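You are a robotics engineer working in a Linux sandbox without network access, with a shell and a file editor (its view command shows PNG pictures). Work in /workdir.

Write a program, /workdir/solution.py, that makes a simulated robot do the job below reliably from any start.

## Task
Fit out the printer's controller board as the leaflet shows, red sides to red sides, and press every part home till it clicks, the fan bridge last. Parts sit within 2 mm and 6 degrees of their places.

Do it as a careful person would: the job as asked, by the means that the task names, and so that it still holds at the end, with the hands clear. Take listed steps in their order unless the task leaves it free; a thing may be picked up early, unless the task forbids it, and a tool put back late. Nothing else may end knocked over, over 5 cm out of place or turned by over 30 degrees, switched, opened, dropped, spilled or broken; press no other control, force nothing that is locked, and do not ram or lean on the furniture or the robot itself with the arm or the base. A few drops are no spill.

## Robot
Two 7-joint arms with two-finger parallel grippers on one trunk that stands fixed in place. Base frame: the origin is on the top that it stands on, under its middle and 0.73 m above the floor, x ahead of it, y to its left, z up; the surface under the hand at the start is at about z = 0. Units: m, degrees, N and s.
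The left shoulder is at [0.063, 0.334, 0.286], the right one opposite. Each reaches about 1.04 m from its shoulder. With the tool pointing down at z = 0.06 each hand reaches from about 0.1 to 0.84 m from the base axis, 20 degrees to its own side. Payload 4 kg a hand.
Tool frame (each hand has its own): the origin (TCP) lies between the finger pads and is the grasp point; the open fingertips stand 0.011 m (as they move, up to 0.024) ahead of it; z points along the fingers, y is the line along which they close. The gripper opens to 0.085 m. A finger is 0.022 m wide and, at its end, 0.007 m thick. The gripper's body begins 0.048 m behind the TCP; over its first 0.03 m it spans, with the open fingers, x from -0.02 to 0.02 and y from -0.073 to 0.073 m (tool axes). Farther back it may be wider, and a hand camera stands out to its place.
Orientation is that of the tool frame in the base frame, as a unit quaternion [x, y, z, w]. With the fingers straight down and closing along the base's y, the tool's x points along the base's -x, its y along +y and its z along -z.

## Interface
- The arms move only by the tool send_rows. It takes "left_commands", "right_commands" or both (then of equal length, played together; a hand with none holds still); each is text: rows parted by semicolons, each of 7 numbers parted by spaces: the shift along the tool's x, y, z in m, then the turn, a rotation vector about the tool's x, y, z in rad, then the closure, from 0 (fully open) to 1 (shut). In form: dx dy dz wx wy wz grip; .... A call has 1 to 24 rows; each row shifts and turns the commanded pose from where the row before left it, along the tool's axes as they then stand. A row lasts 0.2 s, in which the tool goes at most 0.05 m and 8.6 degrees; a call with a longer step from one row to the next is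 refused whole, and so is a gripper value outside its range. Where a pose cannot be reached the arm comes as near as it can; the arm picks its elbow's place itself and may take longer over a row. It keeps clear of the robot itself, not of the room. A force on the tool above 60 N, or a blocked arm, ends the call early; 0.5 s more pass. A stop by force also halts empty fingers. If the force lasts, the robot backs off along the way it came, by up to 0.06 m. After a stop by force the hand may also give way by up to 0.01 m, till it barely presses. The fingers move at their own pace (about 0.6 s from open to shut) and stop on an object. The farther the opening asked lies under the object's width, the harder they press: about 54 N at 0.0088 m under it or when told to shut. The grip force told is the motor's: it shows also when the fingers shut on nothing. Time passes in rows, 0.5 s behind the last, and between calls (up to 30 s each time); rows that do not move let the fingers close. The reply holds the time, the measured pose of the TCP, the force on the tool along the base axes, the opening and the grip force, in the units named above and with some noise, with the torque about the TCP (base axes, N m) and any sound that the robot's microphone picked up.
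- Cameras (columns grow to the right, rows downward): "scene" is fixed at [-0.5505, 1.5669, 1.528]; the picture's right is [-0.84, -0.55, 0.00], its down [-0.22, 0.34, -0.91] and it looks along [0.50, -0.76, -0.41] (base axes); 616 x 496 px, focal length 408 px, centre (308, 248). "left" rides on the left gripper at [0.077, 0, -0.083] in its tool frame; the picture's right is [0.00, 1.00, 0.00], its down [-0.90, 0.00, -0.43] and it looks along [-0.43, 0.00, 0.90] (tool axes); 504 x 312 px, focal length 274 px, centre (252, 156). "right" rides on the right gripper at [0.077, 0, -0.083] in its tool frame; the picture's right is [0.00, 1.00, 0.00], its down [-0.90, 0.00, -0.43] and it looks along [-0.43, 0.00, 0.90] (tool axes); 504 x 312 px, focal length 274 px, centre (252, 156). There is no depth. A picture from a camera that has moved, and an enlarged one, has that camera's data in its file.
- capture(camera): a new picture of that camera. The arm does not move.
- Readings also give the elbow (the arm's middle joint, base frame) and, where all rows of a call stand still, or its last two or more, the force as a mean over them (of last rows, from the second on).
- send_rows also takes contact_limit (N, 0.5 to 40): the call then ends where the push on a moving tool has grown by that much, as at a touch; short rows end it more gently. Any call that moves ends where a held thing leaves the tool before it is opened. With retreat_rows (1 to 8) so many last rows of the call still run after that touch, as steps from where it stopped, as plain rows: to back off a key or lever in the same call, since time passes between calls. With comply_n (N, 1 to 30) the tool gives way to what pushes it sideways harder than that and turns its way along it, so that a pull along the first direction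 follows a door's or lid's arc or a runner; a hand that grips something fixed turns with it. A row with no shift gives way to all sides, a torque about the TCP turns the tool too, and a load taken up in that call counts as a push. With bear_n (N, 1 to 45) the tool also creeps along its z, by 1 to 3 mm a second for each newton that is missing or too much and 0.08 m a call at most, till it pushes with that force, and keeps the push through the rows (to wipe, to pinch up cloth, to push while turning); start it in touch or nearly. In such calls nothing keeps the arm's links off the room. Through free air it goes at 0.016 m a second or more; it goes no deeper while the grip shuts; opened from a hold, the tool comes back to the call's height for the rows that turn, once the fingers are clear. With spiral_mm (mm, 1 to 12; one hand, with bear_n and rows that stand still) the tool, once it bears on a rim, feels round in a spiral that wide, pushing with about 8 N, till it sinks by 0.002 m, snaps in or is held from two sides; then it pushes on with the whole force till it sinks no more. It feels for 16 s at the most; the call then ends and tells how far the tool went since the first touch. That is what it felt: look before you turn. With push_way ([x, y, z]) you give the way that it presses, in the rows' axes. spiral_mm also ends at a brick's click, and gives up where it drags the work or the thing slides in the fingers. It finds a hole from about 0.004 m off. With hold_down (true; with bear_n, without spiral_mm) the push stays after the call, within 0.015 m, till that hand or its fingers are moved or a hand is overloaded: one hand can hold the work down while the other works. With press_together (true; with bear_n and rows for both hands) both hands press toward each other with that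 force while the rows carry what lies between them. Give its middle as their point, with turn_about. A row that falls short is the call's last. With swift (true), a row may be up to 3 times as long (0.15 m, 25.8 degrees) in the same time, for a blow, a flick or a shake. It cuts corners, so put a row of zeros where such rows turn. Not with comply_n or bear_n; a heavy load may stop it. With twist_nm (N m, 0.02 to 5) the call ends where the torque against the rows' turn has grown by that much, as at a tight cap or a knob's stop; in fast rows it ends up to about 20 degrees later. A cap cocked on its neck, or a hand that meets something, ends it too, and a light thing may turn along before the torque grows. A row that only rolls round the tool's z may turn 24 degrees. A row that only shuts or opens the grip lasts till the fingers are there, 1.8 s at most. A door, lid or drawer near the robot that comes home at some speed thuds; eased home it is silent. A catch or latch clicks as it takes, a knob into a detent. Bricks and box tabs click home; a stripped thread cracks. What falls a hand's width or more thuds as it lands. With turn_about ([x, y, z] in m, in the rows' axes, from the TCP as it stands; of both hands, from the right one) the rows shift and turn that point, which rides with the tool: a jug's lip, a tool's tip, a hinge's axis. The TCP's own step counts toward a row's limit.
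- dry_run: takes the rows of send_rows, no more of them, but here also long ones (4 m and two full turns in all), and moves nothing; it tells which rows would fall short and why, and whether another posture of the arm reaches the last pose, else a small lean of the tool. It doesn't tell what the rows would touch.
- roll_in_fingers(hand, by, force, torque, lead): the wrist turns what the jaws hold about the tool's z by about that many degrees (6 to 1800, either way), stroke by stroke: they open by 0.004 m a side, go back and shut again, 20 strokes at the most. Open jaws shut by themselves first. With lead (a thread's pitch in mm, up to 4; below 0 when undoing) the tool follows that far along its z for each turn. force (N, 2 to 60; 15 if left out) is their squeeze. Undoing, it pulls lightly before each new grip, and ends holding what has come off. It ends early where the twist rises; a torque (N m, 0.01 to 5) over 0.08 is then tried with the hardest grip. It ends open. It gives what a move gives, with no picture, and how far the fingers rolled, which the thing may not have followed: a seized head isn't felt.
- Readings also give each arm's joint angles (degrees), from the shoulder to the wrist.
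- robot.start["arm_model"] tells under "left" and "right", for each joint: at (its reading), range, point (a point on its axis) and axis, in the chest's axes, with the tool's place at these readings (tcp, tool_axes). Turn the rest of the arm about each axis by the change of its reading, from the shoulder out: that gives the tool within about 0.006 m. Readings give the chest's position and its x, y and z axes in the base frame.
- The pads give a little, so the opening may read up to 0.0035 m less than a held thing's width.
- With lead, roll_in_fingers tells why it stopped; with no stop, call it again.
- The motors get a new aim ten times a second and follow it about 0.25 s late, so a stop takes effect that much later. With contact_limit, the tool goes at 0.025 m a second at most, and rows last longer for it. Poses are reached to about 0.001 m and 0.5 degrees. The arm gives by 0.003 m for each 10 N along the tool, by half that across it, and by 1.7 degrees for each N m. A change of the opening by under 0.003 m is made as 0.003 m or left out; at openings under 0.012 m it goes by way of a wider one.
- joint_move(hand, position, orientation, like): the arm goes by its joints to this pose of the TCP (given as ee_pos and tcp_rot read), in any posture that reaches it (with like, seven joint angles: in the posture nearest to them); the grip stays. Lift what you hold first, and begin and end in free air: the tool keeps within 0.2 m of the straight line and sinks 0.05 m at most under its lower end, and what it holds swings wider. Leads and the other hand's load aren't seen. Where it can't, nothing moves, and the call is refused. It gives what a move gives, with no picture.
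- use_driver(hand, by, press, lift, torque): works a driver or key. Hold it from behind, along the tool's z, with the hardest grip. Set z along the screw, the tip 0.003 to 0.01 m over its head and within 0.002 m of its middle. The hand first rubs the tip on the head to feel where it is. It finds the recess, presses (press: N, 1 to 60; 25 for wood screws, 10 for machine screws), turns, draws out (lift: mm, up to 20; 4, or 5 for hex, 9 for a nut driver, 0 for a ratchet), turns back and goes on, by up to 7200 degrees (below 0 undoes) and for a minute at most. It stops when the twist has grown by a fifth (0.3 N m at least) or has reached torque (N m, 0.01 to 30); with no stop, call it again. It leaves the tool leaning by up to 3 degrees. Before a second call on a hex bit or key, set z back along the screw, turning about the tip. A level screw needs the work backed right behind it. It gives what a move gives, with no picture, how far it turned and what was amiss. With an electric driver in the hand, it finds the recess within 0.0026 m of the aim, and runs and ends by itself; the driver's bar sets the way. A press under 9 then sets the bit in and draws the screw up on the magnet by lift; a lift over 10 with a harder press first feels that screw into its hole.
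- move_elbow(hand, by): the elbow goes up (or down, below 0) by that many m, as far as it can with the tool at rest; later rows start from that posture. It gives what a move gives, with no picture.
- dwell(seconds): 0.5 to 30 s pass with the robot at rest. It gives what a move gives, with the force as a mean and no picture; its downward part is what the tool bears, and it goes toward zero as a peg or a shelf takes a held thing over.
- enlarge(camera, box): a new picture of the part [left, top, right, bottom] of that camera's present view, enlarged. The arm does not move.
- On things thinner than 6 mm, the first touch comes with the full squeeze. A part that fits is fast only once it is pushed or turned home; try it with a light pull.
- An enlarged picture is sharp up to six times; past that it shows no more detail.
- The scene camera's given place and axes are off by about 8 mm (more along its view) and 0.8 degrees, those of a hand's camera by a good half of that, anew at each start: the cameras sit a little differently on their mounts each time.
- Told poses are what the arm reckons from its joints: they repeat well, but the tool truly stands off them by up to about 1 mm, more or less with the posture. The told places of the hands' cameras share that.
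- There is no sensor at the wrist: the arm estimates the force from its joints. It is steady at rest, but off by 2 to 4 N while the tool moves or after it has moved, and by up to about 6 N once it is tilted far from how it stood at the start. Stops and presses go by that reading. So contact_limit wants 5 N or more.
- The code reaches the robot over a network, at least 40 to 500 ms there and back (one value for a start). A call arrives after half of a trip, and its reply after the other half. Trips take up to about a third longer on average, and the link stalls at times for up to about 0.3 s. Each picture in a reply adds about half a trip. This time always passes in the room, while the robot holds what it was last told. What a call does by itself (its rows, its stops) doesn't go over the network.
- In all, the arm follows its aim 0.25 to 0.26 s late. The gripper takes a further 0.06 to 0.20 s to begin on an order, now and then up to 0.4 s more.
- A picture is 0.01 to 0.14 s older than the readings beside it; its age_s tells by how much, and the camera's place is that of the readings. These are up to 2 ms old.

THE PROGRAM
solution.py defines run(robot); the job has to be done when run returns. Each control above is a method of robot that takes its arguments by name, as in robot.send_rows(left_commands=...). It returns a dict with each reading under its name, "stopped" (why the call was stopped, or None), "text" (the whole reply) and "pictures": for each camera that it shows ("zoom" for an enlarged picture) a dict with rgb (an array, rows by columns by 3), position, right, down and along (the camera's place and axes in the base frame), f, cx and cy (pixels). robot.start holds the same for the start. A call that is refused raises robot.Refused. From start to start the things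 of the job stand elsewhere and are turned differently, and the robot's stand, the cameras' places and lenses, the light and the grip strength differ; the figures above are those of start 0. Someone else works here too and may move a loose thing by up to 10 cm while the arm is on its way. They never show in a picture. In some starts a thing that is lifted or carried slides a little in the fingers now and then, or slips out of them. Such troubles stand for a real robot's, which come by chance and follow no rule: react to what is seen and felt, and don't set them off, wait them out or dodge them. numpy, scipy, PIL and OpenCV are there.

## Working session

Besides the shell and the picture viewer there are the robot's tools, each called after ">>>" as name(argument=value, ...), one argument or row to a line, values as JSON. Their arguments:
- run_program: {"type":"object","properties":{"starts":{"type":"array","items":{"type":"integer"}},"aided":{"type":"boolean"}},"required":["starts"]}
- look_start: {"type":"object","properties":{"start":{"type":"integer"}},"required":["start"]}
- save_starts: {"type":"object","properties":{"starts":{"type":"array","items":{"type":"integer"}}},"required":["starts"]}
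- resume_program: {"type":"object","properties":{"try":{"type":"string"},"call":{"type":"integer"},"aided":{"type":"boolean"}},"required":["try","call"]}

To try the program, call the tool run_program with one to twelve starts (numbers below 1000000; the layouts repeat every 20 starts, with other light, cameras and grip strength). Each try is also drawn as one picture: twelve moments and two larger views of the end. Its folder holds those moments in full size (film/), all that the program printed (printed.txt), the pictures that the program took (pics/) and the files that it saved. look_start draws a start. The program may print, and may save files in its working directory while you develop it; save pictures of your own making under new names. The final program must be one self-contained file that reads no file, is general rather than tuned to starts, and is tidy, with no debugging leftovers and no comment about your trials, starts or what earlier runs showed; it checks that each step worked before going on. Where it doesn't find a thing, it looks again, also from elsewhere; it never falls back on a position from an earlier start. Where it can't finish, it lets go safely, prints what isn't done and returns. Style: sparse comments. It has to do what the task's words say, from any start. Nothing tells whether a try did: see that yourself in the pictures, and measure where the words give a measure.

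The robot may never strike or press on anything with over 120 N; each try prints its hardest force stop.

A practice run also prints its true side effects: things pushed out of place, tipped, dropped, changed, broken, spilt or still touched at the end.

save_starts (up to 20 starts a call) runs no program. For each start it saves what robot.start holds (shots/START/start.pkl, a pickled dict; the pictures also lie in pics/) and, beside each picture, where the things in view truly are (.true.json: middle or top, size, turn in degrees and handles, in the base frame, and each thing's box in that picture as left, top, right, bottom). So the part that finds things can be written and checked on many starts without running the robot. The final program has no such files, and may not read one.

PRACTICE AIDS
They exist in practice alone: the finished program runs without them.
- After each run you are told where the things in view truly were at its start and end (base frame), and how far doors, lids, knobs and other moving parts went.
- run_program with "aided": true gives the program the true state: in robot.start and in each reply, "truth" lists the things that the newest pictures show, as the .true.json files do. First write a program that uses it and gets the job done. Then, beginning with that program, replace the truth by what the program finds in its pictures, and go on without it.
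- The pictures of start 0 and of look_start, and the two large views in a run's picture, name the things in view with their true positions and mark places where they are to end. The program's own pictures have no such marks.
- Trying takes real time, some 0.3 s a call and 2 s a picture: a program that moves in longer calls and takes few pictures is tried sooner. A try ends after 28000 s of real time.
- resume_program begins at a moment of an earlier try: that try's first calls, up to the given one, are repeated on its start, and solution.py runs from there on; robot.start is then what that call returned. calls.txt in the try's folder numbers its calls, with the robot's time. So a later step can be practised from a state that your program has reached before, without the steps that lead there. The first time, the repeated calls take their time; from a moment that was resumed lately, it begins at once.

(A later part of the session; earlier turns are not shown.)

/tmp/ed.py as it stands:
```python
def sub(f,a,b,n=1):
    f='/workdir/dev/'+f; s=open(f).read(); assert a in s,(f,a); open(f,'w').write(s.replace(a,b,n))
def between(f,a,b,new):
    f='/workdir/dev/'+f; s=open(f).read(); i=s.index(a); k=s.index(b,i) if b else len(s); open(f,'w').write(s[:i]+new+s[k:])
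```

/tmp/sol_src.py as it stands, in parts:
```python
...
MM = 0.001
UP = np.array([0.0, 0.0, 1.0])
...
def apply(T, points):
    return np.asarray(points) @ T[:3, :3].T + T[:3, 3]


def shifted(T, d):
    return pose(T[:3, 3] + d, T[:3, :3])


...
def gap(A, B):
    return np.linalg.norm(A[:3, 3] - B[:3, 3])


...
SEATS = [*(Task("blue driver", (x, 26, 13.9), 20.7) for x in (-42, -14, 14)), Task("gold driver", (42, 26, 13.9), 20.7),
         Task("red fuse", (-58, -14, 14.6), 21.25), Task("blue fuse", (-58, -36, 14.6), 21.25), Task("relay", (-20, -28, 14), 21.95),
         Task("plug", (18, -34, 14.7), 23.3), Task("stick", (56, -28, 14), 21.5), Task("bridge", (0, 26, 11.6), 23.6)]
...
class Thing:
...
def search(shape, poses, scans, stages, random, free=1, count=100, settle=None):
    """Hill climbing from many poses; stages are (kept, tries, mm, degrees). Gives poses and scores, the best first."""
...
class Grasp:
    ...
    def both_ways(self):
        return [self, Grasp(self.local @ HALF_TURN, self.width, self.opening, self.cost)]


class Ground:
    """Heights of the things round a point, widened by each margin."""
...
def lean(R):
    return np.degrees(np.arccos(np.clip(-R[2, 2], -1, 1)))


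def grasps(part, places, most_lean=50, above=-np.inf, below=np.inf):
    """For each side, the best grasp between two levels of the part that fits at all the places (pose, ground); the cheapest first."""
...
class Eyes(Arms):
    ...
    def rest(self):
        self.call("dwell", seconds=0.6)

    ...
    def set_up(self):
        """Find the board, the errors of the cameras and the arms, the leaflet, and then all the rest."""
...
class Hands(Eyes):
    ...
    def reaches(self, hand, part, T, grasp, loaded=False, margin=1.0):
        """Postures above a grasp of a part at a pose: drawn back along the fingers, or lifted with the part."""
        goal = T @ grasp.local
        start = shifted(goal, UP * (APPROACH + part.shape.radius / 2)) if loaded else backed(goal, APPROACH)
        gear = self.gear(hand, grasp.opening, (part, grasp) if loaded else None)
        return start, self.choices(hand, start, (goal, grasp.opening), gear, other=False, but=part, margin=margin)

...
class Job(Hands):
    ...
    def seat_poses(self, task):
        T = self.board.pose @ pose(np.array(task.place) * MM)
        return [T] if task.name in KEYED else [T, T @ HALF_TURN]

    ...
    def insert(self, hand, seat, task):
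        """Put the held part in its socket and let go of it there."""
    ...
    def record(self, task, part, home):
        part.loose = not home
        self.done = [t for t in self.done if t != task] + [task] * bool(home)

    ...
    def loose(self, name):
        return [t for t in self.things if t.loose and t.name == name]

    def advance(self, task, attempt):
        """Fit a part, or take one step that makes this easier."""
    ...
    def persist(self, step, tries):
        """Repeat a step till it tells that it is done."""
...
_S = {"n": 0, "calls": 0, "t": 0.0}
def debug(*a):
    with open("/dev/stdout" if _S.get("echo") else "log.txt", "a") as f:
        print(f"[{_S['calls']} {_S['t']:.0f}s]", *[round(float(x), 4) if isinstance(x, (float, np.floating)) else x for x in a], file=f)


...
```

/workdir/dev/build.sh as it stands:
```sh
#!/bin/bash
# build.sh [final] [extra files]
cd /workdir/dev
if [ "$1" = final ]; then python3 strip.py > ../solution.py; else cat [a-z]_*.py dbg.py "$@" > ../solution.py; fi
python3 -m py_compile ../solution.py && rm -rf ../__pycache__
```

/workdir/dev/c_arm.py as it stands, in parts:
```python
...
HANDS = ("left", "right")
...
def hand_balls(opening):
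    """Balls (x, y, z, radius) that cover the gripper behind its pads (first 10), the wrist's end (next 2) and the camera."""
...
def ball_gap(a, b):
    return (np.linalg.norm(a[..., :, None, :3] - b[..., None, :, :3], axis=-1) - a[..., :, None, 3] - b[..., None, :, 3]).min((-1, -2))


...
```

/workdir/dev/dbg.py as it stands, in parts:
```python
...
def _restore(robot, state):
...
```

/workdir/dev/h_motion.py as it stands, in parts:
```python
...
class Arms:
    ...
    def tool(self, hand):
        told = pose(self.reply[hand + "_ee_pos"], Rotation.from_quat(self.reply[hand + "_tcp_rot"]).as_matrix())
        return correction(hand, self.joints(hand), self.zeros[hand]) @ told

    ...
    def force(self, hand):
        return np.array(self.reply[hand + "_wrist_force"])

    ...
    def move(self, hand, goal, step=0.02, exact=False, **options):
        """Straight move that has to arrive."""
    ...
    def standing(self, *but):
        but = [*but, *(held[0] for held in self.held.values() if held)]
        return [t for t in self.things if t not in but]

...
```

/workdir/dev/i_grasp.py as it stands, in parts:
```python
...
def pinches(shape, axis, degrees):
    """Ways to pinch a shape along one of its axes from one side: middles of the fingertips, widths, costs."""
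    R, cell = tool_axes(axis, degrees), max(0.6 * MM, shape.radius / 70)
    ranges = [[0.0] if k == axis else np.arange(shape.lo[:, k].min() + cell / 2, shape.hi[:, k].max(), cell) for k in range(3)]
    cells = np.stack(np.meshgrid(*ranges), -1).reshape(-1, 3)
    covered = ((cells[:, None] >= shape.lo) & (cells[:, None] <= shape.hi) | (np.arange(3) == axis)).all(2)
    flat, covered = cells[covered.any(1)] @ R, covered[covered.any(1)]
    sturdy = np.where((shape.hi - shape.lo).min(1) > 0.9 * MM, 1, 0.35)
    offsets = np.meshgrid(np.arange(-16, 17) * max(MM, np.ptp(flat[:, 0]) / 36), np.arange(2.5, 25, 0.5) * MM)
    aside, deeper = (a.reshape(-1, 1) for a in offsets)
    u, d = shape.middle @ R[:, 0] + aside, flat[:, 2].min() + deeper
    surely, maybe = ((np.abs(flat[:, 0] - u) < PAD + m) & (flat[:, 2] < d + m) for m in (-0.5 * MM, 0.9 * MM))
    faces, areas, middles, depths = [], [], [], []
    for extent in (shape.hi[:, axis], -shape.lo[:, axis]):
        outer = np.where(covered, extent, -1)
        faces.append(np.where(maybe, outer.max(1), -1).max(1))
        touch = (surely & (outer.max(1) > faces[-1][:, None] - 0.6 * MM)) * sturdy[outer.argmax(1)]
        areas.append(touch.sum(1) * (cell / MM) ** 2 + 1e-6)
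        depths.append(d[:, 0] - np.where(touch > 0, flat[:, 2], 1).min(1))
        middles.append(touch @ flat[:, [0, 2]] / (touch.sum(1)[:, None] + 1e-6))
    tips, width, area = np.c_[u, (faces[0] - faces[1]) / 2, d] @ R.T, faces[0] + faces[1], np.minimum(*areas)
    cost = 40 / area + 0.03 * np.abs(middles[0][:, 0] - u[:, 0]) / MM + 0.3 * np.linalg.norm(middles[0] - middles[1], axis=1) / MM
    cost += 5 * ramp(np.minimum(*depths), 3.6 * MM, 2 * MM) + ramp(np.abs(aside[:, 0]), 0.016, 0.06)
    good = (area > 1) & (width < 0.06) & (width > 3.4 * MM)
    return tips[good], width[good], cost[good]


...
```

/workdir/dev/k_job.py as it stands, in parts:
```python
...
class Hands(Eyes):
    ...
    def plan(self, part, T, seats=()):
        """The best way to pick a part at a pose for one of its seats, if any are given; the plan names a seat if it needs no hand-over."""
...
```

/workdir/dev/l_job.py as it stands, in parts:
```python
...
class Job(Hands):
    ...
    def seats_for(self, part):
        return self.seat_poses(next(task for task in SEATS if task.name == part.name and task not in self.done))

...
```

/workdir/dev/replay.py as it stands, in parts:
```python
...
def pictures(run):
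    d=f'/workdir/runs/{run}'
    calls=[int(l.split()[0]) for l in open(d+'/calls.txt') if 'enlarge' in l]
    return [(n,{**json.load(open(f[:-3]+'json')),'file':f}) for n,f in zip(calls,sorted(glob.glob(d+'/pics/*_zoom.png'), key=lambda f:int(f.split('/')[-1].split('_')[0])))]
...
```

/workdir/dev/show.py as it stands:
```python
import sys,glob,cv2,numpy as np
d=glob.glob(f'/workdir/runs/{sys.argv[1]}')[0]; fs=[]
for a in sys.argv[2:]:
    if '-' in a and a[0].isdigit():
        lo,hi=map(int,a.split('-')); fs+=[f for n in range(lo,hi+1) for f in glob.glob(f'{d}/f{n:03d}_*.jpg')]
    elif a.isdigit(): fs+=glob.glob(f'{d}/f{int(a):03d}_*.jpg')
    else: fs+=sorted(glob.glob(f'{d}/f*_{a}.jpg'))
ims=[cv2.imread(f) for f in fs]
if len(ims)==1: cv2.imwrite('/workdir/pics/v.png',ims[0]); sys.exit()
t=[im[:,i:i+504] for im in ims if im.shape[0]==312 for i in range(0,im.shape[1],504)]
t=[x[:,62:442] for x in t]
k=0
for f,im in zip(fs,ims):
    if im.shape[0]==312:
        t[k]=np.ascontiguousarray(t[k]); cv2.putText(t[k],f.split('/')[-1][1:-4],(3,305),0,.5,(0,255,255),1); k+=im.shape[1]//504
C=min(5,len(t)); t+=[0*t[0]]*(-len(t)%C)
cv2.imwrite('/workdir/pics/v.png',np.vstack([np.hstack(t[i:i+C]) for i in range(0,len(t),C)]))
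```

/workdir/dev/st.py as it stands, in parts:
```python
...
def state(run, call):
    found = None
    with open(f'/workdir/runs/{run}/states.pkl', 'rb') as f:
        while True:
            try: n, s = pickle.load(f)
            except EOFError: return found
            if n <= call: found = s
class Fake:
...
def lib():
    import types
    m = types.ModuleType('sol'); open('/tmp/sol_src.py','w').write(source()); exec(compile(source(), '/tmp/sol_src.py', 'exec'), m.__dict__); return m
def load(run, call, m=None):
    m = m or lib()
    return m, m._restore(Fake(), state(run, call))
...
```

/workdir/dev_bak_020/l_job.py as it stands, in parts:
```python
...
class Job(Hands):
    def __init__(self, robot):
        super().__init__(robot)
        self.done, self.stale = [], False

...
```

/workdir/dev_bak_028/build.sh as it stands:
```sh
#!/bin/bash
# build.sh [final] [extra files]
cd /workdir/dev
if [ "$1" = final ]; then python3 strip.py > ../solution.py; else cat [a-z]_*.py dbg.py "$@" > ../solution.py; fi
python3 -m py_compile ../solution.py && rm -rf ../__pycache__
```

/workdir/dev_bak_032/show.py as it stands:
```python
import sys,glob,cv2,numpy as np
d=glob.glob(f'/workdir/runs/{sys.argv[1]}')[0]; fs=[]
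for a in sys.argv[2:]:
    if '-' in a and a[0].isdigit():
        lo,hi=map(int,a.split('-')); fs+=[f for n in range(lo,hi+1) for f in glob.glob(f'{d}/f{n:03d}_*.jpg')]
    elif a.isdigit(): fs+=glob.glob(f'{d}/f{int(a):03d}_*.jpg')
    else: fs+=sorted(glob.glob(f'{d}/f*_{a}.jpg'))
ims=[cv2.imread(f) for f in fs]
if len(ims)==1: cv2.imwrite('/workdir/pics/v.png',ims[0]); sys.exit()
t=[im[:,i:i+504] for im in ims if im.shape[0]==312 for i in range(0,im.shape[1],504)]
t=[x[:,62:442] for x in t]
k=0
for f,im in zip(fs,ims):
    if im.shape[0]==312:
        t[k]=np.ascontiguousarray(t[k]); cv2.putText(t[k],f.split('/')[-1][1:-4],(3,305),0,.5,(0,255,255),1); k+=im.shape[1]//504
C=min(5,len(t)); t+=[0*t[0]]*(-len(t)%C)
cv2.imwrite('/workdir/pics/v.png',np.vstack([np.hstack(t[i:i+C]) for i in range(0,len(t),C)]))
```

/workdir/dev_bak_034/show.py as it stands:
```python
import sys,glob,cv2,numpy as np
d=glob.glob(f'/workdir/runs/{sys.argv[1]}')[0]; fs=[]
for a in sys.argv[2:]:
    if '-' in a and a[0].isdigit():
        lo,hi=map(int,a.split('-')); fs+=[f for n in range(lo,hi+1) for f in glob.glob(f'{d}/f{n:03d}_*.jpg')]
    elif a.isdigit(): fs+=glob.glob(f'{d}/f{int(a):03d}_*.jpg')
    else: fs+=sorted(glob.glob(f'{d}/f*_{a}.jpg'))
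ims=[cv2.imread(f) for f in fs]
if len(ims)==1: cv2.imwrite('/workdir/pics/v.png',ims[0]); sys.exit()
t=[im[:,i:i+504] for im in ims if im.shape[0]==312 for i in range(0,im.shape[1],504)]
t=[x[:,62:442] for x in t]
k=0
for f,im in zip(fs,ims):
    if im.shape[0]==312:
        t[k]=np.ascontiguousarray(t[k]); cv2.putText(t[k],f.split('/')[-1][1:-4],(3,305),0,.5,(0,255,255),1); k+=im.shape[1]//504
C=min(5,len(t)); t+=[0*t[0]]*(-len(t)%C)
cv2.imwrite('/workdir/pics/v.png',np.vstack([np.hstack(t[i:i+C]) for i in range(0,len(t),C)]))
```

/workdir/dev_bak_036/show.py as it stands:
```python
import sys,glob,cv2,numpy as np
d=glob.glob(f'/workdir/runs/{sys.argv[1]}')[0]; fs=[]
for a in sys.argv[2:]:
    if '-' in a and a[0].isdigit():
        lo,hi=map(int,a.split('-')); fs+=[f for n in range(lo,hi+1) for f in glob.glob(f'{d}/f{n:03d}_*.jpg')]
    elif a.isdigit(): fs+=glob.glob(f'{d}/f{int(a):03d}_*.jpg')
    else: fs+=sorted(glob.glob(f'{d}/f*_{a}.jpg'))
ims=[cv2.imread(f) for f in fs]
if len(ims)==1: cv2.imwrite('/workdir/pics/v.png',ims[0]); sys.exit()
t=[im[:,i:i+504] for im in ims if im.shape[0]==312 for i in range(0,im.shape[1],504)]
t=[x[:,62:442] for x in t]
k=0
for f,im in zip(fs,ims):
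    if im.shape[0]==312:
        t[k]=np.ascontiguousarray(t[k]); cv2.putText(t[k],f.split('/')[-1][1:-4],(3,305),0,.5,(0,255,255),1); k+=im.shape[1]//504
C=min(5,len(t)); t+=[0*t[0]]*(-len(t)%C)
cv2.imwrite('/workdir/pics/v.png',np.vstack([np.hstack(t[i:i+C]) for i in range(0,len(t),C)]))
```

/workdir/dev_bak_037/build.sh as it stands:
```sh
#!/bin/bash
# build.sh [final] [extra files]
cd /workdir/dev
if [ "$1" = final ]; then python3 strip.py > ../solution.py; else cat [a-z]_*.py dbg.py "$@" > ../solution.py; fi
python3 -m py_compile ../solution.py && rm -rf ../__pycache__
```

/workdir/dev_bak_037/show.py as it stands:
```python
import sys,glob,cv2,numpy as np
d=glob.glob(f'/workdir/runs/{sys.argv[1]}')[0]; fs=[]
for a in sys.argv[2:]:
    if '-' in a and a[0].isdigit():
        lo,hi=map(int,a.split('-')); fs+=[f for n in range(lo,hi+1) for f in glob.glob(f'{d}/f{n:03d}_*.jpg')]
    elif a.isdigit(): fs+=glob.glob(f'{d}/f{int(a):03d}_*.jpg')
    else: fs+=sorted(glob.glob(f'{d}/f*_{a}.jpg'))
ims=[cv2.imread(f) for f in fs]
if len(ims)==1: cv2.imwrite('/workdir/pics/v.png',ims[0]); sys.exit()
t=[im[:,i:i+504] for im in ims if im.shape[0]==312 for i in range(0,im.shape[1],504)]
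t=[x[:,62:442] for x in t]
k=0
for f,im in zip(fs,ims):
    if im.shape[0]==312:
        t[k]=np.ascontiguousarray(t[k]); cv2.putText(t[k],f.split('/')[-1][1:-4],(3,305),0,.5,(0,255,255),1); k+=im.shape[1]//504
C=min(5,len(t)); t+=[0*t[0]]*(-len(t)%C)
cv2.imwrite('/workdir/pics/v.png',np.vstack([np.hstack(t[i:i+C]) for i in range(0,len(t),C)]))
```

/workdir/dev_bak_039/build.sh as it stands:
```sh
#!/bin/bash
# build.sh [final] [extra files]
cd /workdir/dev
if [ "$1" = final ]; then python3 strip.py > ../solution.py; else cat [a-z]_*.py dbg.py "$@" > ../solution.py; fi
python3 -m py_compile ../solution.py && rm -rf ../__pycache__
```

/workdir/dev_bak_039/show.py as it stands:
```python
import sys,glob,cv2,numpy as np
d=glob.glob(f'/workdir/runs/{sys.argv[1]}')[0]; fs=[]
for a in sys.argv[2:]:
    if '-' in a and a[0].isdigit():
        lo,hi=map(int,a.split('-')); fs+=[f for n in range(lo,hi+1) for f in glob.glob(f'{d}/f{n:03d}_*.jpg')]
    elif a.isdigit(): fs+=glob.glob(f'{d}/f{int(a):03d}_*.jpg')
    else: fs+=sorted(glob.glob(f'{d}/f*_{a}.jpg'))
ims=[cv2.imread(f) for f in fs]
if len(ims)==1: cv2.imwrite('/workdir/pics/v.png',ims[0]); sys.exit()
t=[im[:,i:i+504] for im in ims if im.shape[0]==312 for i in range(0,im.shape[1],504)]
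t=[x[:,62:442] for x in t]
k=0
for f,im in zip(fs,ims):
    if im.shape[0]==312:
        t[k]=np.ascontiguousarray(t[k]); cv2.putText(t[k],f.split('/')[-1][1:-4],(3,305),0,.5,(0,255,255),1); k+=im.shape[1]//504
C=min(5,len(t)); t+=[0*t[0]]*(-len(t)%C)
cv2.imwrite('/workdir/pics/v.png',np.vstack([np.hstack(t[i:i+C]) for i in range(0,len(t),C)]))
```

```bash
cd /workdir; cut -c1-260 runs/045_start124/log.txt; python3 dev/show.py 045_start124 1-5
```

```text
[303 551s]   reply joint_move {'hand': 'left'} head pan, tilt: [35.6, 68.8]
[308 566s] #1 inspect blue driver 0.78 change [-0.089 -0.075  0.139 -0.     0.002  0.045]
[308 566s] plan 9.6904 right
[318 588s] #2 pick blue driver 0.61 change [ 0.658 -0.263  0.16   0.074  0.285 -0.06 ]
[323 596s] touched right False 0.0 0.3369
[324 598s] grip right 0.0203 0.0204 20.0 [-0.322  0.209 -0.272]
[327 601s] #3 held blue driver 0.77 change [-0.854  0.137  1.091  0.114  3.565  0.388]
[329 612s] refused right 4 [ 73.1  33.2  -5.5  99.5  57.6   7.9 -75.9] [ 62.69   49.352  -0.     85.265 111.806 -23.222 -86.906] [0.286 0.356 0.107]
[330 614s]   reply joint_move {'hand': 'right'} head pan, tilt: [35.6, 68.8] | heard: thud | stopped (right hand): the held thing left the tool; the commanded pose is now the measured one
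```

View /workdir/pics/v.png

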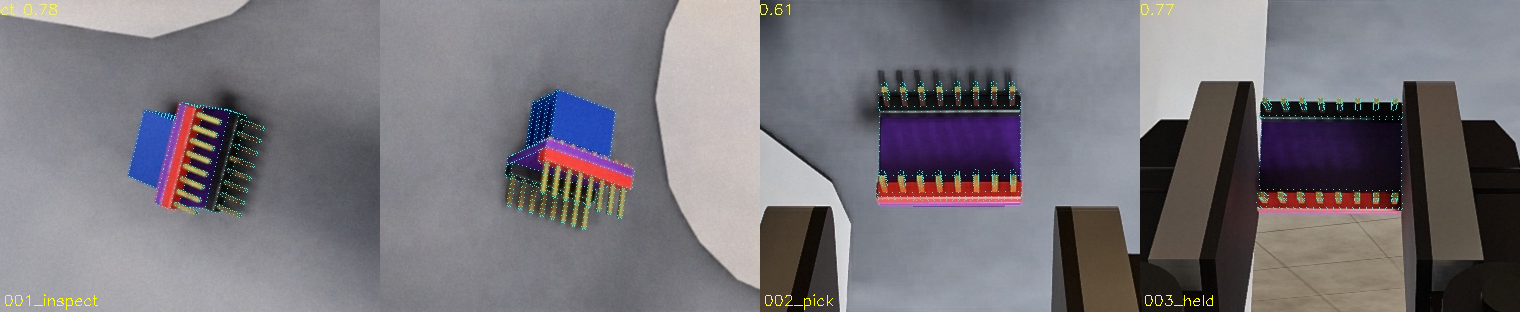

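```bash
cd /workdir/dev; cat > /tmp/pr4.txt <<'E'


def run(robot):
    robot.start["pictures"] = {h: robot.capture(camera=h)["pictures"][h] for h in HANDS}
    job = Job(robot)
    job.rest()
    job.set_up()
    for task in SEATS:
        for part in job.loose(task.name):
            if gap(part.pose, job.seat_poses(task)[0]) < 0.005:
                job.record(task, part, True)
    debug("done", len(job.done))
    job.persist(lambda attempt: SEATS[2] in job.done or job.advance(SEATS[2], attempt), 5)
    print(len(job.done))
E
./build.sh /tmp/pr4.txt; python3 - <<'E'
import sys; sys.path.insert(0,'/workdir/dev')
import replay
print([(n,p['file'][-14:]) for n,p in replay.pictures('041_start164') if '/94' in p['file']])
E
```

```text
[(887, 's/943_zoom.png'), (890, 's/947_zoom.png')]
```

>>> resume_program(
  try="041_start164",
  call=890,
)

```text
start 164: the program ran to its end; ended at 2507 s after 382 calls; force stops 0; side effects: none; picture: runs/046_start164/film.png
truly, at the start (base frame, m): blue motor driver middle [0.072, 0.259, 0.007], turned -17.0 degrees; blue motor driver middle [0.024, 0.144, 0.007], turned 110.0 degrees; blue motor driver middle [0.316, 0.38, 0.007], turned 137.0 degrees; red fuse middle [0.288, -0.012, 0.009], turned 0.0 degrees; blue fuse middle [0.317, -0.017, 0.002], turned 19.0 degrees; grey relay middle [0.147, 0.044, 0.008], turned 11.0 degrees; green terminal plug middle [0.124, 0.168, 0.007], turned 7.0 degrees; memory stick middle [0.341, 0.243, 0.028], turned -99.0 degrees; fan bridge middle [0.367, 0.06, 0.022], turned -93.0 degrees; controller leaflet middle [0.518, 0.078, 0.133], turned -90.0 degrees; fuse holder middle [0.285, -0.115, 0.008], turned -90.0 degrees; driver holder middle [0.286,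 0.251, 0.008], turned -99.0 degrees; gearbox leaflet middle [0.731, 0.095, 0.133], turned 90.0 degrees
truly, at the end (base frame, m): blue motor driver middle [0.286, 0.061, 0.025], turned -90.0 degrees; blue motor driver middle [0.286, 0.117, 0.025], turned -90.0 degrees; blue motor driver middle [0.286, 0.089, 0.025], turned -90.0 degrees; gold motor driver middle [0.149, 0.39, 0.007], turned 110.0 degrees; blue fuse middle [0.317, -0.017, 0.002], turned 19.0 degrees; grey relay middle [0.147, 0.044, 0.008], turned 11.0 degrees; green terminal plug middle [0.124, 0.168, 0.007], turned 7.0 degrees; memory stick middle [0.341, 0.243, 0.028], turned -99.0 degrees; fan bridge middle [0.367, 0.06, 0.022], turned -93.0 degrees; fuse holder middle [0.285, -0.115, 0.008], turned -90.0 degrees; driver holder middle [0.286, 0.251, 0.008], turned -99.0 degrees; controller leaflet middle [0.518, 0.078, 0.133], turned -90.0 degrees; feed knob middle [0.28, -0.505, 0.087], turned -90.0 degrees; extruder cover middle [0.28, -0.505, 0.072], turned -90.0 degrees; black thumb nut middle [0.28, -0.466, 0.083], turned -90.0 degrees; red scrap tray middle [0.3, -0.695, 0.012], turned -90.0 degrees
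3
```

```bash
cd /workdir; grep -v "  reply" runs/046_start164/log.txt | cut -c1-260 | tail -60; python3 dev/show.py 046_start164 inspect
```

```text
[223 2253s] bridge 0.7299 [0.367 0.058 0.022] 0.7158
[287 2305s] spot [ 0.317 -0.022  0.005] blue [0.46 0.98 0.95 0.97] blue fuse 0.8879 111.1805
[287 2305s] spot [0.121 0.17  0.005] green [0.99 0.99 0.88] plug 0.8307 236.9469
[287 2305s] spot [0.341 0.242 0.021] gold [0.85 0.8  0.7  0.89] stick 0.7736 67.1241
[287 2305s] spot [ 0.289 -0.016  0.005] red [0.78 0.64 0.79 0.9 ] red fuse 0.4874 59.3289
[287 2305s] spot [0.119 0.318 0.005] red [0.4  0.36 0.46] blue driver 0.7842 19.8207
[287 2305s] spot [0.137 0.04  0.013] red [0.46 0.48 0.47 0.47] relay 0.8017 208.4219
[287 2305s] spot [0.151 0.376 0.013] gold [0.62 0.03] stick 0.5792 61.8569
[287 2305s] spot [0.115 0.324 0.005] purple [0.05 0.02 0.29] blue driver 0.3153 -42.2732
[287 2305s] spot [ 0.207 -0.006  0.013] gold [0.21 0.27 0.29 0.31] relay 0.0933 -15.4608
[287 2305s] spot [0.251 0.156 0.013] gold [0.   0.09 0.44 0.48] stick 0.2487 -20.8615
[287 2305s] spot [0.267 0.156 0.013] gold [0.   0.1  0.44 0.5 ] stick 0.3115 -7.1963
[287 2305s] spot [0.225 0.06  0.005] blue [0.   0.   0.54 0.73] blue fuse 0.426 14.4787
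[287 2305s] spot [0.315 0.134 0.013] gold [0.17 0.01 0.36 0.34] relay 0.1448 -8.09
[287 2305s] spot [ 0.281 -0.004  0.032] red [0.74 0.19 0.03 0.  ] red fuse 0.4874 36.7004
[287 2305s] spot [0.205 0.008 0.013] gold [0.19 0.25 0.23 0.29] relay 0.1017 -35.4676
[287 2305s] spot [ 0.231 -0.008  0.013] gold [0.21 0.19 0.27 0.37] relay 0.0339 5.3061
[287 2305s] spot [0.315 0.148 0.013] gold [0.16 0.   0.36 0.33] relay 0.0786 6.9017
[287 2305s] spot [0.205 0.028 0.013] gold [0.01 0.25 0.28 0.3 ] relay 0.153 -20.6289
[287 2305s] spot [0.207 0.154 0.013] gold [0.16 0.26 0.44 0.42] relay 0.1146 57.813
[287 2305s] spot [0.207 0.042 0.032] gold [0.   0.27 0.23 0.3 ] relay 0.1748 -17.1291
[287 2305s] spot [0.293 0.156 0.013] gold [0.   0.04 0.41 0.39] relay 0.0769 15.1059
[287 2305s] #4 survey [('leaflet', [540, 76, 107], 20), ('leaflet', [541, -503, 107], 20), ('holder', [285, -115, 8], 0), ('holder', [286, 251, 8], 0), ('bridge', [367, 60, 21], 0), ('plug', [124, 167, 6], 90), ('relay', [146, 44, 8], 90), ('blue fuse', [317, 
[294 2350s] #5 inspect blue driver 0.83 change [-0.159 -0.482 -0.332 -0.058  0.39  -0.02 ]
[294 2350s] aside blue driver [0.113 0.318 0.01 ] 9.8603 right 0.0139 0.0175 29.9309
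[303 2376s] #6 pick blue driver 0.9 change [-0.236  0.299 -0.308  0.145 -0.08   0.007]
[308 2384s] touched right False 0.0 0.3082
[309 2385s] grip right 0.0139 0.014 15.8 [-1.043  0.644 -0.096]
[311 2387s] TROUBLE the right hand fell short
[313 2394s] lay blue driver right [0.301 0.365 0.012]
[327 2422s] #7 inspect blue driver 0.87 change [-0.792 -0.461 -0.649 -0.037 -0.397  0.442]
[327 2422s] plan blue driver [0.303 0.364 0.011] 0.8 left 0.0095 0.0185 0.242 False
[331 2433s] #8 pick blue driver 0.87 change [-0.786  0.085  0.169  0.112  0.181  0.118]
[336 2440s] touched left False 0.0 0.9659
[337 2442s] grip left 0.0095 0.0095 55.2 [ 0.05  -0.268 -0.966]
[340 2445s] #9 held blue driver 0.81 change [-0.135 -0.259 -0.19   0.222 -0.041  0.074]
[347 2468s] watch 210 72 0.7762
[348 2468s] register left 0.78 [-0.073 -0.066  0.337]
[349 2468s] register right 0.79 [0.26  0.074 0.321]
[349 2468s] #10 held blue driver 0.8 change [-0.163  0.043 -0.179 -0.739  0.3    0.052]
[354 2474s] register left 0.83 [-0.008  0.008  0.158]
[355 2474s] register right 0.8 [0.356 0.115 0.294]
[355 2474s] #11 held blue driver 0.78 change [ 0.148 -0.023 -0.133  0.264 -0.108 -0.001]
[359 2480s] aligned blue driver left 
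[359 2480s]   press [-0.037  0.025  7.991] [0. 0. 0.] 0
[360 2481s]   press [ 0.062 -0.176  6.891] [ 0.8 -0.5  0.8] 0
[361 2482s]   press [-0.137  0.024  6.591] [ 0.8 -2.4  2. ] 0
[362 2484s]   press [0.062 0.123 6.09 ] [ 0.8 -2.4  3.5] 0
[363 2485s]   press [-0.138  0.023  5.49 ] [ 0.2 -0.9  6.8] 0
[364 2486s]   press [-0.138  0.122  5.09 ] [ 0.3 -1.3 10. ] 0
[365 2487s]   press [-0.239 -0.178  4.79 ] [ 0.1 -1.  12.5] 0
[366 2488s]   press [-0.039  0.121  3.589] [ 0.2 -1.9 15.2] 0
[367 2489s]   press [-0.039  0.12   3.489] [-0.2 -1.6 17.4] 0
[368 2491s]   press [0.161 0.12  2.589] [-0.6 -1.  21.5] 0
[369 2492s]   press [-0.341  0.017 -0.413] [ 0.6 -3.3 17. ] 1
[370 2493s]   press [-0.341  0.017 -0.413] [-0.9 -1.1 22.5] 1
[371 2494s]   eased [-0.341  0.018 -0.413] [ 1.7 -3.5 -0.2]
[374 2497s] register left 0.85 [-0.202 -0.2    0.471]
[375 2497s] register right 0.83 [0.476 0.194 0.248]
[375 2497s] #12 seated blue driver 0.82 change [-0.141  0.198 -0.072  0.441  0.558 -0.336]
```

View /workdir/pics/v.png

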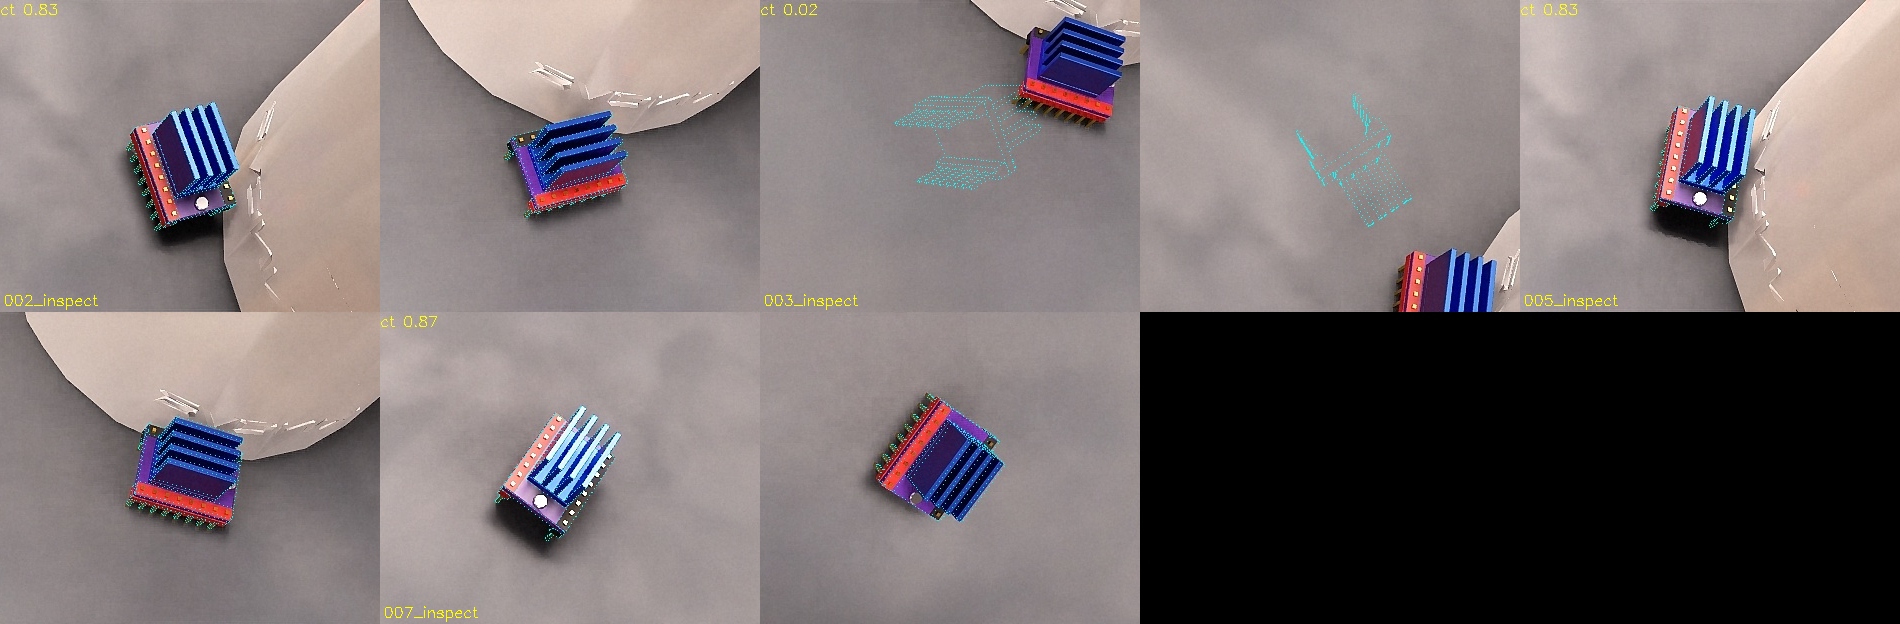

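```bash
cd /workdir; grep -v " spot " runs/046_start164/log.txt | awk -F'[[ ]' '$2>=160 && $2<=205' | cut -c1-330 | tail -20; grep -v " spot " runs/046_start164/log.txt | awk -F'[[ ]' '$2>=308 && $2<=316' | cut -c1-330; cat > /tmp/t5.py <<'E'
import sys; sys.path.insert(0,'/workdir/dev')
import st,numpy as np,re
n=int(re.search(r'\[(\d+) \d+s\] drag',open('/workdir/runs/046_start164/log.txt').read())[1])
m,job=st.load('046_start164',n); m._S['echo']=True
p=job.loose('blue driver')[0]
T=p.pose;print(T)
here=T,m.Ground(job.standing(p),p.middle,m.Thing(p.name,p.shape,T))
for ml in (70,):
  for g in m.grasps(p,[here],ml):
    G=T@g.local
    print(round(g.cost,1),round(g.width,4),'lean',round(m.lean(G)),G[:3,2],G[:3,1],[[len(job.reaches(h,p,T,x)[1]) for x in g.both_ways()] for h in m.HANDS], 'gap',m.ball_gap(np.c_[m.apply(G,m.hand_balls(g.opening)[:,:3]),m.hand_balls(g.opening)[:,3]],m.COLUMNS).round(4))
for k in range(n,n+22):
    _,j=st.load('046_start164',k,m); print(k,[(j.tool(h)[:3,3]*1000).round(1) for h in m.HANDS],[j.force(h) for h in m.HANDS])
E
python3 /tmp/t5.py
```

```text
[169 2093s] #1 survey [('leaflet', [540, 76, 107], 20), ('leaflet', [541, -503, 107], 20), ('holder', [285, -116, 8], 0), ('holder', [286, 250, 8], 0), ('bridge', [367, 60, 21], 0), ('plug', [124, 166, 7], 89), ('relay', [147, 44, 8], 90), ('blue fuse', [317, -17, 3], 86), ('gold driver', [148, 390, 6], 105), ('stick', [341, 243
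[169 2093s] done 2
[176 2137s] #2 inspect blue driver 0.83 change [-0.288 -0.999 -1.197 -0.074 -0.089 -0.081]
[176 2137s] drag blue driver left [0.139 0.301 0.036] 54.9971 [ 0.02  -0.035  0.   ]
[183 2179s]   reply send_rows {'contact_limit': 7} head pan, tilt: [23.5, 65.7] | stopped in row 5 (left hand): the force on the tool changed by as much as was asked; the commanded pose now lies on the row's line, as far along as the tool got
[184 2184s]   reply send_rows {'bear_n': 6, 'contact_limit': 15} head pan, tilt: [23.5, 65.7]
[197 2202s] #3 inspect blue driver 0.02 change [  -0.372    5.944   16.906   10.856  111.755 -101.955]
[197 2202s] TROUBLE the blue driver is not where it was
[308 2384s] touched right False 0.0 0.3082
[309 2385s] grip right 0.0139 0.014 15.8 [-1.043  0.644 -0.096]
[310 2386s]   reply send_rows {} right hand out of reach, approached as far as the arm can: row 3 (row 3: the arm would meet the robot's body; short by 0.005 m and 0.0 degrees) | head pan, tilt: [23.5, 65.7]
[311 2387s]   reply send_rows {} right hand out of reach, approached as far as the arm can: row 1 (row 1: the arm would meet the robot's body; short by 0.003 m and 0.0 degrees) | head pan, tilt: [23.5, 65.7]
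[311 2387s] TROUBLE the right hand fell short
[312 2388s]   reply send_rows {} right hand out of reach, approached as far as the arm can: row 1 (row 1: the arm would meet the robot's body; short by 0.01 m and 0.0 degrees) | head pan, tilt: [23.5, 65.7]
[313 2394s]   reply joint_move {'hand': 'right'} head pan, tilt: [23.5, 65.7]
[313 2394s] lay blue driver right [0.301 0.365 0.012]
[[-0.953  0.302 -0.     0.116]
 [-0.302 -0.953  0.001  0.319]
 [ 0.     0.001  1.    -0.   ]
 [ 0.     0.     0.     1.   ]]
6.3 0.0203 lean 0 [ 0.    -0.001 -1.   ] [ 0.302 -0.953  0.001] [[0, 0], [0, 0]] gap -0.0223
7.5 0.0203 lean 15 [-0.247 -0.079 -0.966] [ 0.302 -0.953  0.001] [[0, 0], [0, 0]] gap 0.0099
45.8 0.0139 lean 30 [-0.477 -0.152 -0.866] [ 0.302 -0.953  0.001] [[0, 0], [0, 0]] gap 0.0162
176 [array([190.6, 278.7, 103.7]), array([ 313.2, -629.8,  311.2])] [array([ 0.3,  1.6, -2. ]), array([ 2.4,  0.5, -0.5])]
177 [array([190.6, 278.7, 103.7]), array([ 313.3, -629.8,  311.2])] [array([ 0.3,  1.5, -2.1]), array([ 2.5,  0.3, -0.7])]
178 [array([173.8, 280.3,  64.2]), array([ 313.2, -629.8,  311.1])] [array([-0.2,  2.1, -1.4]), array([ 2.6,  0.5, -0.5])]
179 [array([139.3, 300.3,  39.6]), array([ 313.2, -629.8,  311.2])] [array([ 0.9,  1.8, -2. ]), array([ 2.5,  0.6, -0.8])]
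180 [array([139.4, 300.3,  39.6]), array([ 313.2, -629.8,  311.2])] [array([ 1. ,  1.8, -2. ]), array([ 2.5,  0.6, -0.6])]
181 [array([139.3, 300.3,  39.6]), array([ 313.3, -629.8,  311.2])] [array([ 0.9,  1.8, -2. ]), array([ 2.6,  0.6, -0.5])]
182 [array([139.4, 300.3,  39.6]), array([ 313.3, -629.8,  311.2])] [array([ 1. ,  1.8, -2.1]), array([ 2.4,  0.3, -0.6])]
183 [array([138.4, 300.4,  35.4]), array([ 313.2, -629.8,  311.2])] [array([ 0.8,  0.9, -2.1]), array([ 2.5,  0.4, -0.6])]
184 [array([157.2, 269.3,  22.4]), array([ 313.2, -629.8,  311.1])] [array([-1.9,  5.4,  6. ]), array([ 2.5,  0.6, -0.5])]
185 [array([159.1, 267. ,  27.7]), array([ 313.2, -629.8,  311.1])] [array([ 0. ,  1.5, -1.6]), array([ 2.5,  0.4, -0.7])]
186 [array([157. , 269.1,  30.4]), array([ 313.3, -629.8,  311.2])] [array([ 0. ,  1.4, -0.9]), array([ 2.4,  0.4, -0.6])]
187 [array([199.6, 244.5,  64.2]), array([ 313.2, -629.8,  311.2])] [array([-0.8,  1.3, -1.8]), array([ 2.5,  0.4, -0.8])]
188 [array([200.1, 243.8, 100. ]), array([ 313.3, -629.8,  311.2])] [array([ 0. ,  1.9, -1.3]), array([ 2.6,  0.6, -0.7])]
189 [array([200.1, 243.8,  99.9]), array([ 313.2, -629.8,  311.2])] [array([ 0. ,  1.8, -1.3]), array([ 2.7,  0.5, -0.6])]
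190 [array([208.5, 248.2, 102.2]), array([ 313.3, -629.8,  311.1])] [array([ 0.4,  1.1, -1.7]), array([ 2.6,  0.5, -0.6])]
191 [array([208.4, 248.1, 102.3]), array([ 313.3, -629.8,  311.2])] [array([ 0.4,  1.3, -1.7]), array([ 2.5,  0.4, -0.8])]
192 [array([208.4, 248.1, 102.3]), array([ 313.3, -629.8,  311.2])] [array([ 0.4,  1.3, -1.7]), array([ 2.5,  0.4, -0.8])]
193 [array([197.5, 285.9, 135.5]), array([ 313.4, -629.7,  311.1])] [array([ 1.2,  1.9, -2.2]), array([ 2.8,  0.6, -0.7])]
194 [array([186.2, 324.2, 134.9]), array([ 313.3, -629.7,  311.1])] [array([0.1, 1.2, 0.1]), array([ 2.4,  0.6, -0.6])]
195 [array([174.7, 361.8, 102.7]), array([ 313.4, -629.7,  311.1])] [array([1.1, 0.5, 1. ]), array([ 2.4,  0.6, -0.6])]
196 [array([174.8, 361.8, 102.7]), array([ 313.2, -629.8,  311.2])] [array([1.3, 0.9, 1. ]), array([ 2.7,  0.6, -0.7])]
197 [array([174.8, 361.8, 102.7]), array([ 313.2, -629.8,  311.2])] [array([1.3, 0.9, 1. ]), array([ 2.7,  0.6, -0.7])]
```

```bash
cd /workdir/dev; sed -i 's/good = (area > 1)/good = (area > 2.5)/' i_grasp.py; grep -n "setback" l_job.py; grep -n "def move" -A12 h_motion.py; grep -n "0.015 \* UP" k_job.py
```

```text
20:        self.done, self.stale, self.setback = [], False, None
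218:            except SETBACKS as setback:
219:                debug_trouble(setback)
220:                self.setback = setback
221:                self.stale |= isinstance(setback, Lost) or attempt % 4 == 1
246:    print(f"Not fitted: {missing}. Last setback: {job.setback}." if missing else "All parts are fitted.")
80:    def move(self, hand, goal, step=0.02, exact=False, **options):
81-        """Straight move that has to arrive."""
82-        for _ in range(4 if exact else 2):
83-            if self.line(hand, goal, step, **options):
84-                raise Trouble(f"the {hand} hand was stopped: {self.reply['stopped']}")
85-            if gap(self.tool(hand), goal) < (0.2 if exact else 2.5) * MM and angle(self.tool(hand), goal) < (0.25 if exact else 3):
86-                break
87-        if gap(self.tool(hand), goal) > 4 * MM:
88-            raise Trouble(f"the {hand} hand fell short")
89-
90-    def set_opening(self, hand, width):
91-        self.closure[hand] = float(np.clip(1 - width / FULL_OPENING, 0, 1))
92-        self.send(hand, self.still(hand, 3))
128:        self.move(hand, shifted(self.tool(hand), 0.015 * UP), 0.005)
129:        self.move(hand, shifted(start, 0.015 * UP))
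218:        if self.line(hand, shifted(goal, 0.015 * UP), contact_limit=8) or self.line(hand, goal, 0.003, contact_limit=6):
```

```bash
cd /workdir/dev; PYTHONPATH=. python3 - <<'E'
from ed import *
sub('h_motion.py','def move(self, hand, goal, step=0.02, exact=False, **options):','def move(self, hand, goal, step=0.02, exact=False, slack=4 * MM, **options):')
sub('h_motion.py','if gap(self.tool(hand), goal) > 4 * MM:','if gap(self.tool(hand), goal) > slack:')
sub('k_job.py','self.move(hand, shifted(self.tool(hand), 0.015 * UP), 0.005)','self.move(hand, shifted(self.tool(hand), 0.015 * UP), 0.005, slack=0.016)')
sub('l_job.py','self.done, self.stale, self.setback = [], False, None','self.done, self.stale = [], False')
sub('l_job.py','                self.setback = setback\n','                print(f"Setback: {setback}.")\n')
sub('l_job.py','f"Not fitted: {missing}. Last setback: {job.setback}."','f"Not fitted: {missing}."')
E
diff -r . ../dev_bak_039 -x __pycache__ -x '*.txt'
cat > /tmp/t6.py <<'E'
import sys,glob,re,types; sys.path.insert(0,'/workdir/dev')
import st,numpy as np
new=st.lib()
old=types.ModuleType('old'); exec("".join(open(f).read() for f in sorted(glob.glob('/workdir/dev_bak_039/[a-z]_*.py'))+['/workdir/dev/dbg.py']),old.__dict__)
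for d in sorted(glob.glob('/workdir/runs/03[679]_*'))[int(sys.argv[1])::2]:
    run=d.split('/')[-1]
    n=int(re.search(r'\[(\d+) \d+s\] #1 survey',open(d+'/log.txt').read())[1])
    s=st.state(run,n); res=[]
    for m in (old,new):
        job=m._restore(st.Fake(),s)
        res.append([(t.name,(t.middle*1000).round().tolist(),round(float(job.plan(t,t.pose,job.seats_for(t)).cost),1),round(float(job.plan(t,t.pose).cost),1)) for t in job.things if t.loose])
    print(run,[(a,b[2:]) for a,b in zip(*res) if a!=b],'hard',[b for b in res[1] if b[3]>20],flush=True)
E
cd /tmp; (python3 /tmp/t6.py 0 > /tmp/o0 2>&1 &  python3 /tmp/t6.py 1 > /tmp/o1 2>&1; wait); cat /tmp/o0 /tmp/o1
```

```text
diff -r -x __pycache__ -x '*.txt' ./c_arm.py ../dev_bak_039/c_arm.py
91c91
<     """Balls (x, y, z, radius) that cover the gripper behind its pads (first 10), the wrist's end (next 2) and the camera."""
---
>     """Balls (x, y, z, radius) that cover the gripper behind its pads, its camera and the wrist."""
124,125c124
< # The robot keeps its fingertips and its wrists this far from its body.
< FINGER_GAP, WRIST_GAP = 0.003, 0.016
---
> SELF_GAP = 0.009
diff -r -x __pycache__ -x '*.txt' ./h_motion.py ../dev_bak_039/h_motion.py
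80c80
<     def move(self, hand, goal, step=0.02, exact=False, slack=4 * MM, **options):
---
>     def move(self, hand, goal, step=0.02, exact=False, **options):
87c87
<         if gap(self.tool(hand), goal) > slack:
---
>         if gap(self.tool(hand), goal) > 4 * MM:
124,125c124
<                        ball_gap(balls[:, 11:], COLUMNS), ball_gap(balls[:, 26:28], COLUMNS) - WRIST_GAP,
<                        ball_gap(balls[:, 14:], balls[:, :5]),
---
>                        ball_gap(balls[:, 11:], COLUMNS), ball_gap(balls[:, 14:], balls[:, :5]),
diff -r -x __pycache__ -x '*.txt' ./i_grasp.py ../dev_bak_039/i_grasp.py
48c48,49
<         shunned = ball_gap(np.c_[cells, np.tile((0.01, 0), (len(cells), 1))][:, None], np.r_[TRUNK[:1], COLUMNS[::9]]) < FINGER_GAP
---
>         # The robot will not bring its fingers close to its own feet.
>         shunned = ball_gap(np.c_[cells, np.tile((0.01, 0), (len(cells), 1))][:, None], np.r_[TRUNK[:1], COLUMNS[::9]]) < SELF_GAP
diff -r -x __pycache__ -x '*.txt' ./k_job.py ../dev_bak_039/k_job.py
128c128
<         self.move(hand, shifted(self.tool(hand), 0.015 * UP), 0.005, slack=0.016)
---
>         self.move(hand, shifted(self.tool(hand), 0.015 * UP), 0.005)
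diff -r -x __pycache__ -x '*.txt' ./l_job.py ../dev_bak_039/l_job.py
20c20
<         self.done, self.stale = [], False
---
>         self.done, self.stale, self.setback = [], False, None
220c220
<                 print(f"Setback: {setback}.")
---
>                 self.setback = setback
246c246
<     print(f"Not fitted: {missing}." if missing else "All parts are fitted.")
---
>     print(f"Not fitted: {missing}. Last setback: {job.setback}." if missing else "All parts are fitted.")
036_start100 [(('gold driver', [71.0, 422.0, 7.0], inf, 4.4), (inf, 4.3))] hard []
036_start106 [] hard []
036_start112 [] hard []
037_start121 [(('blue driver', [64.0, 241.0, 5.0], 7.1, 2.5), (6.5, 2.5))] hard [('red fuse', [285.0, -321.0, -1.0], inf, inf)]
037_start127 [(('blue driver', [164.0, 237.0, 8.0], 5.1, 1.5), (6.1, 1.5))] hard []
037_start134 [] hard []
039_start121 [] hard []
039_start145 [] hard []
039_start151 [] hard []
036_start103 [] hard []
036_start109 [] hard []
036_start117 [] hard []
037_start124 [(('blue driver', [72.0, 259.0, 7.0], inf, inf), (11.5, 7.9))] hard []
037_start130 [] hard []
037_start138 [] hard []
039_start142 [] hard []
039_start148 [] hard []
039_start153 [] hard []
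```

```bash
cd /workdir; dev/build.sh final; python3 /tmp/unused.py; diff solution.py dev/final_041.py.txt; grep -n -i "debug\|pickle\|open(" solution.py; ls -d runs/* | tail -3
```

```text
def run
Counter({120: 60, 130: 53, 140: 1}) False
245c245
<     """Balls (x, y, z, radius) that cover the gripper behind its pads (first 10), the wrist's end (next 2) and the camera."""
---
>     """Balls (x, y, z, radius) that cover the gripper behind its pads, its camera and the wrist."""
278,279c278
< # The robot keeps its fingertips and its wrists this far from its body.
< FINGER_GAP, WRIST_GAP = 0.003, 0.016
---
> SELF_GAP = 0.009
972c971
<     def move(self, hand, goal, step=0.02, exact=False, slack=4 * MM, **options):
---
>     def move(self, hand, goal, step=0.02, exact=False, **options):
979c978
<         if gap(self.tool(hand), goal) > slack:
---
>         if gap(self.tool(hand), goal) > 4 * MM:
1016,1017c1015
<                        ball_gap(balls[:, 11:], COLUMNS), ball_gap(balls[:, 26:28], COLUMNS) - WRIST_GAP,
<                        ball_gap(balls[:, 14:], balls[:, :5]),
---
>                        ball_gap(balls[:, 11:], COLUMNS), ball_gap(balls[:, 14:], balls[:, :5]),
1184c1182,1183
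<         shunned = ball_gap(np.c_[cells, np.tile((0.01, 0), (len(cells), 1))][:, None], np.r_[TRUNK[:1], COLUMNS[::9]]) < FINGER_GAP
---
>         # The robot will not bring its fingers close to its own feet.
>         shunned = ball_gap(np.c_[cells, np.tile((0.01, 0), (len(cells), 1))][:, None], np.r_[TRUNK[:1], COLUMNS[::9]]) < SELF_GAP
1613c1612
<         self.move(hand, shifted(self.tool(hand), 0.015 * UP), 0.005, slack=0.016)
---
>         self.move(hand, shifted(self.tool(hand), 0.015 * UP), 0.005)
1778c1777
<         self.done, self.stale = [], False
---
>         self.done, self.stale, self.setback = [], False, None
1968c1967
<                 print(f"Setback: {setback}.")
---
>                 self.setback = setback
1994c1993
<     print(f"Not fitted: {missing}." if missing else "All parts are fitted.")
---
>     print(f"Not fitted: {missing}. Last setback: {job.setback}." if missing else "All parts are fitted.")
runs/044_start124
runs/045_start124
runs/046_start164
```

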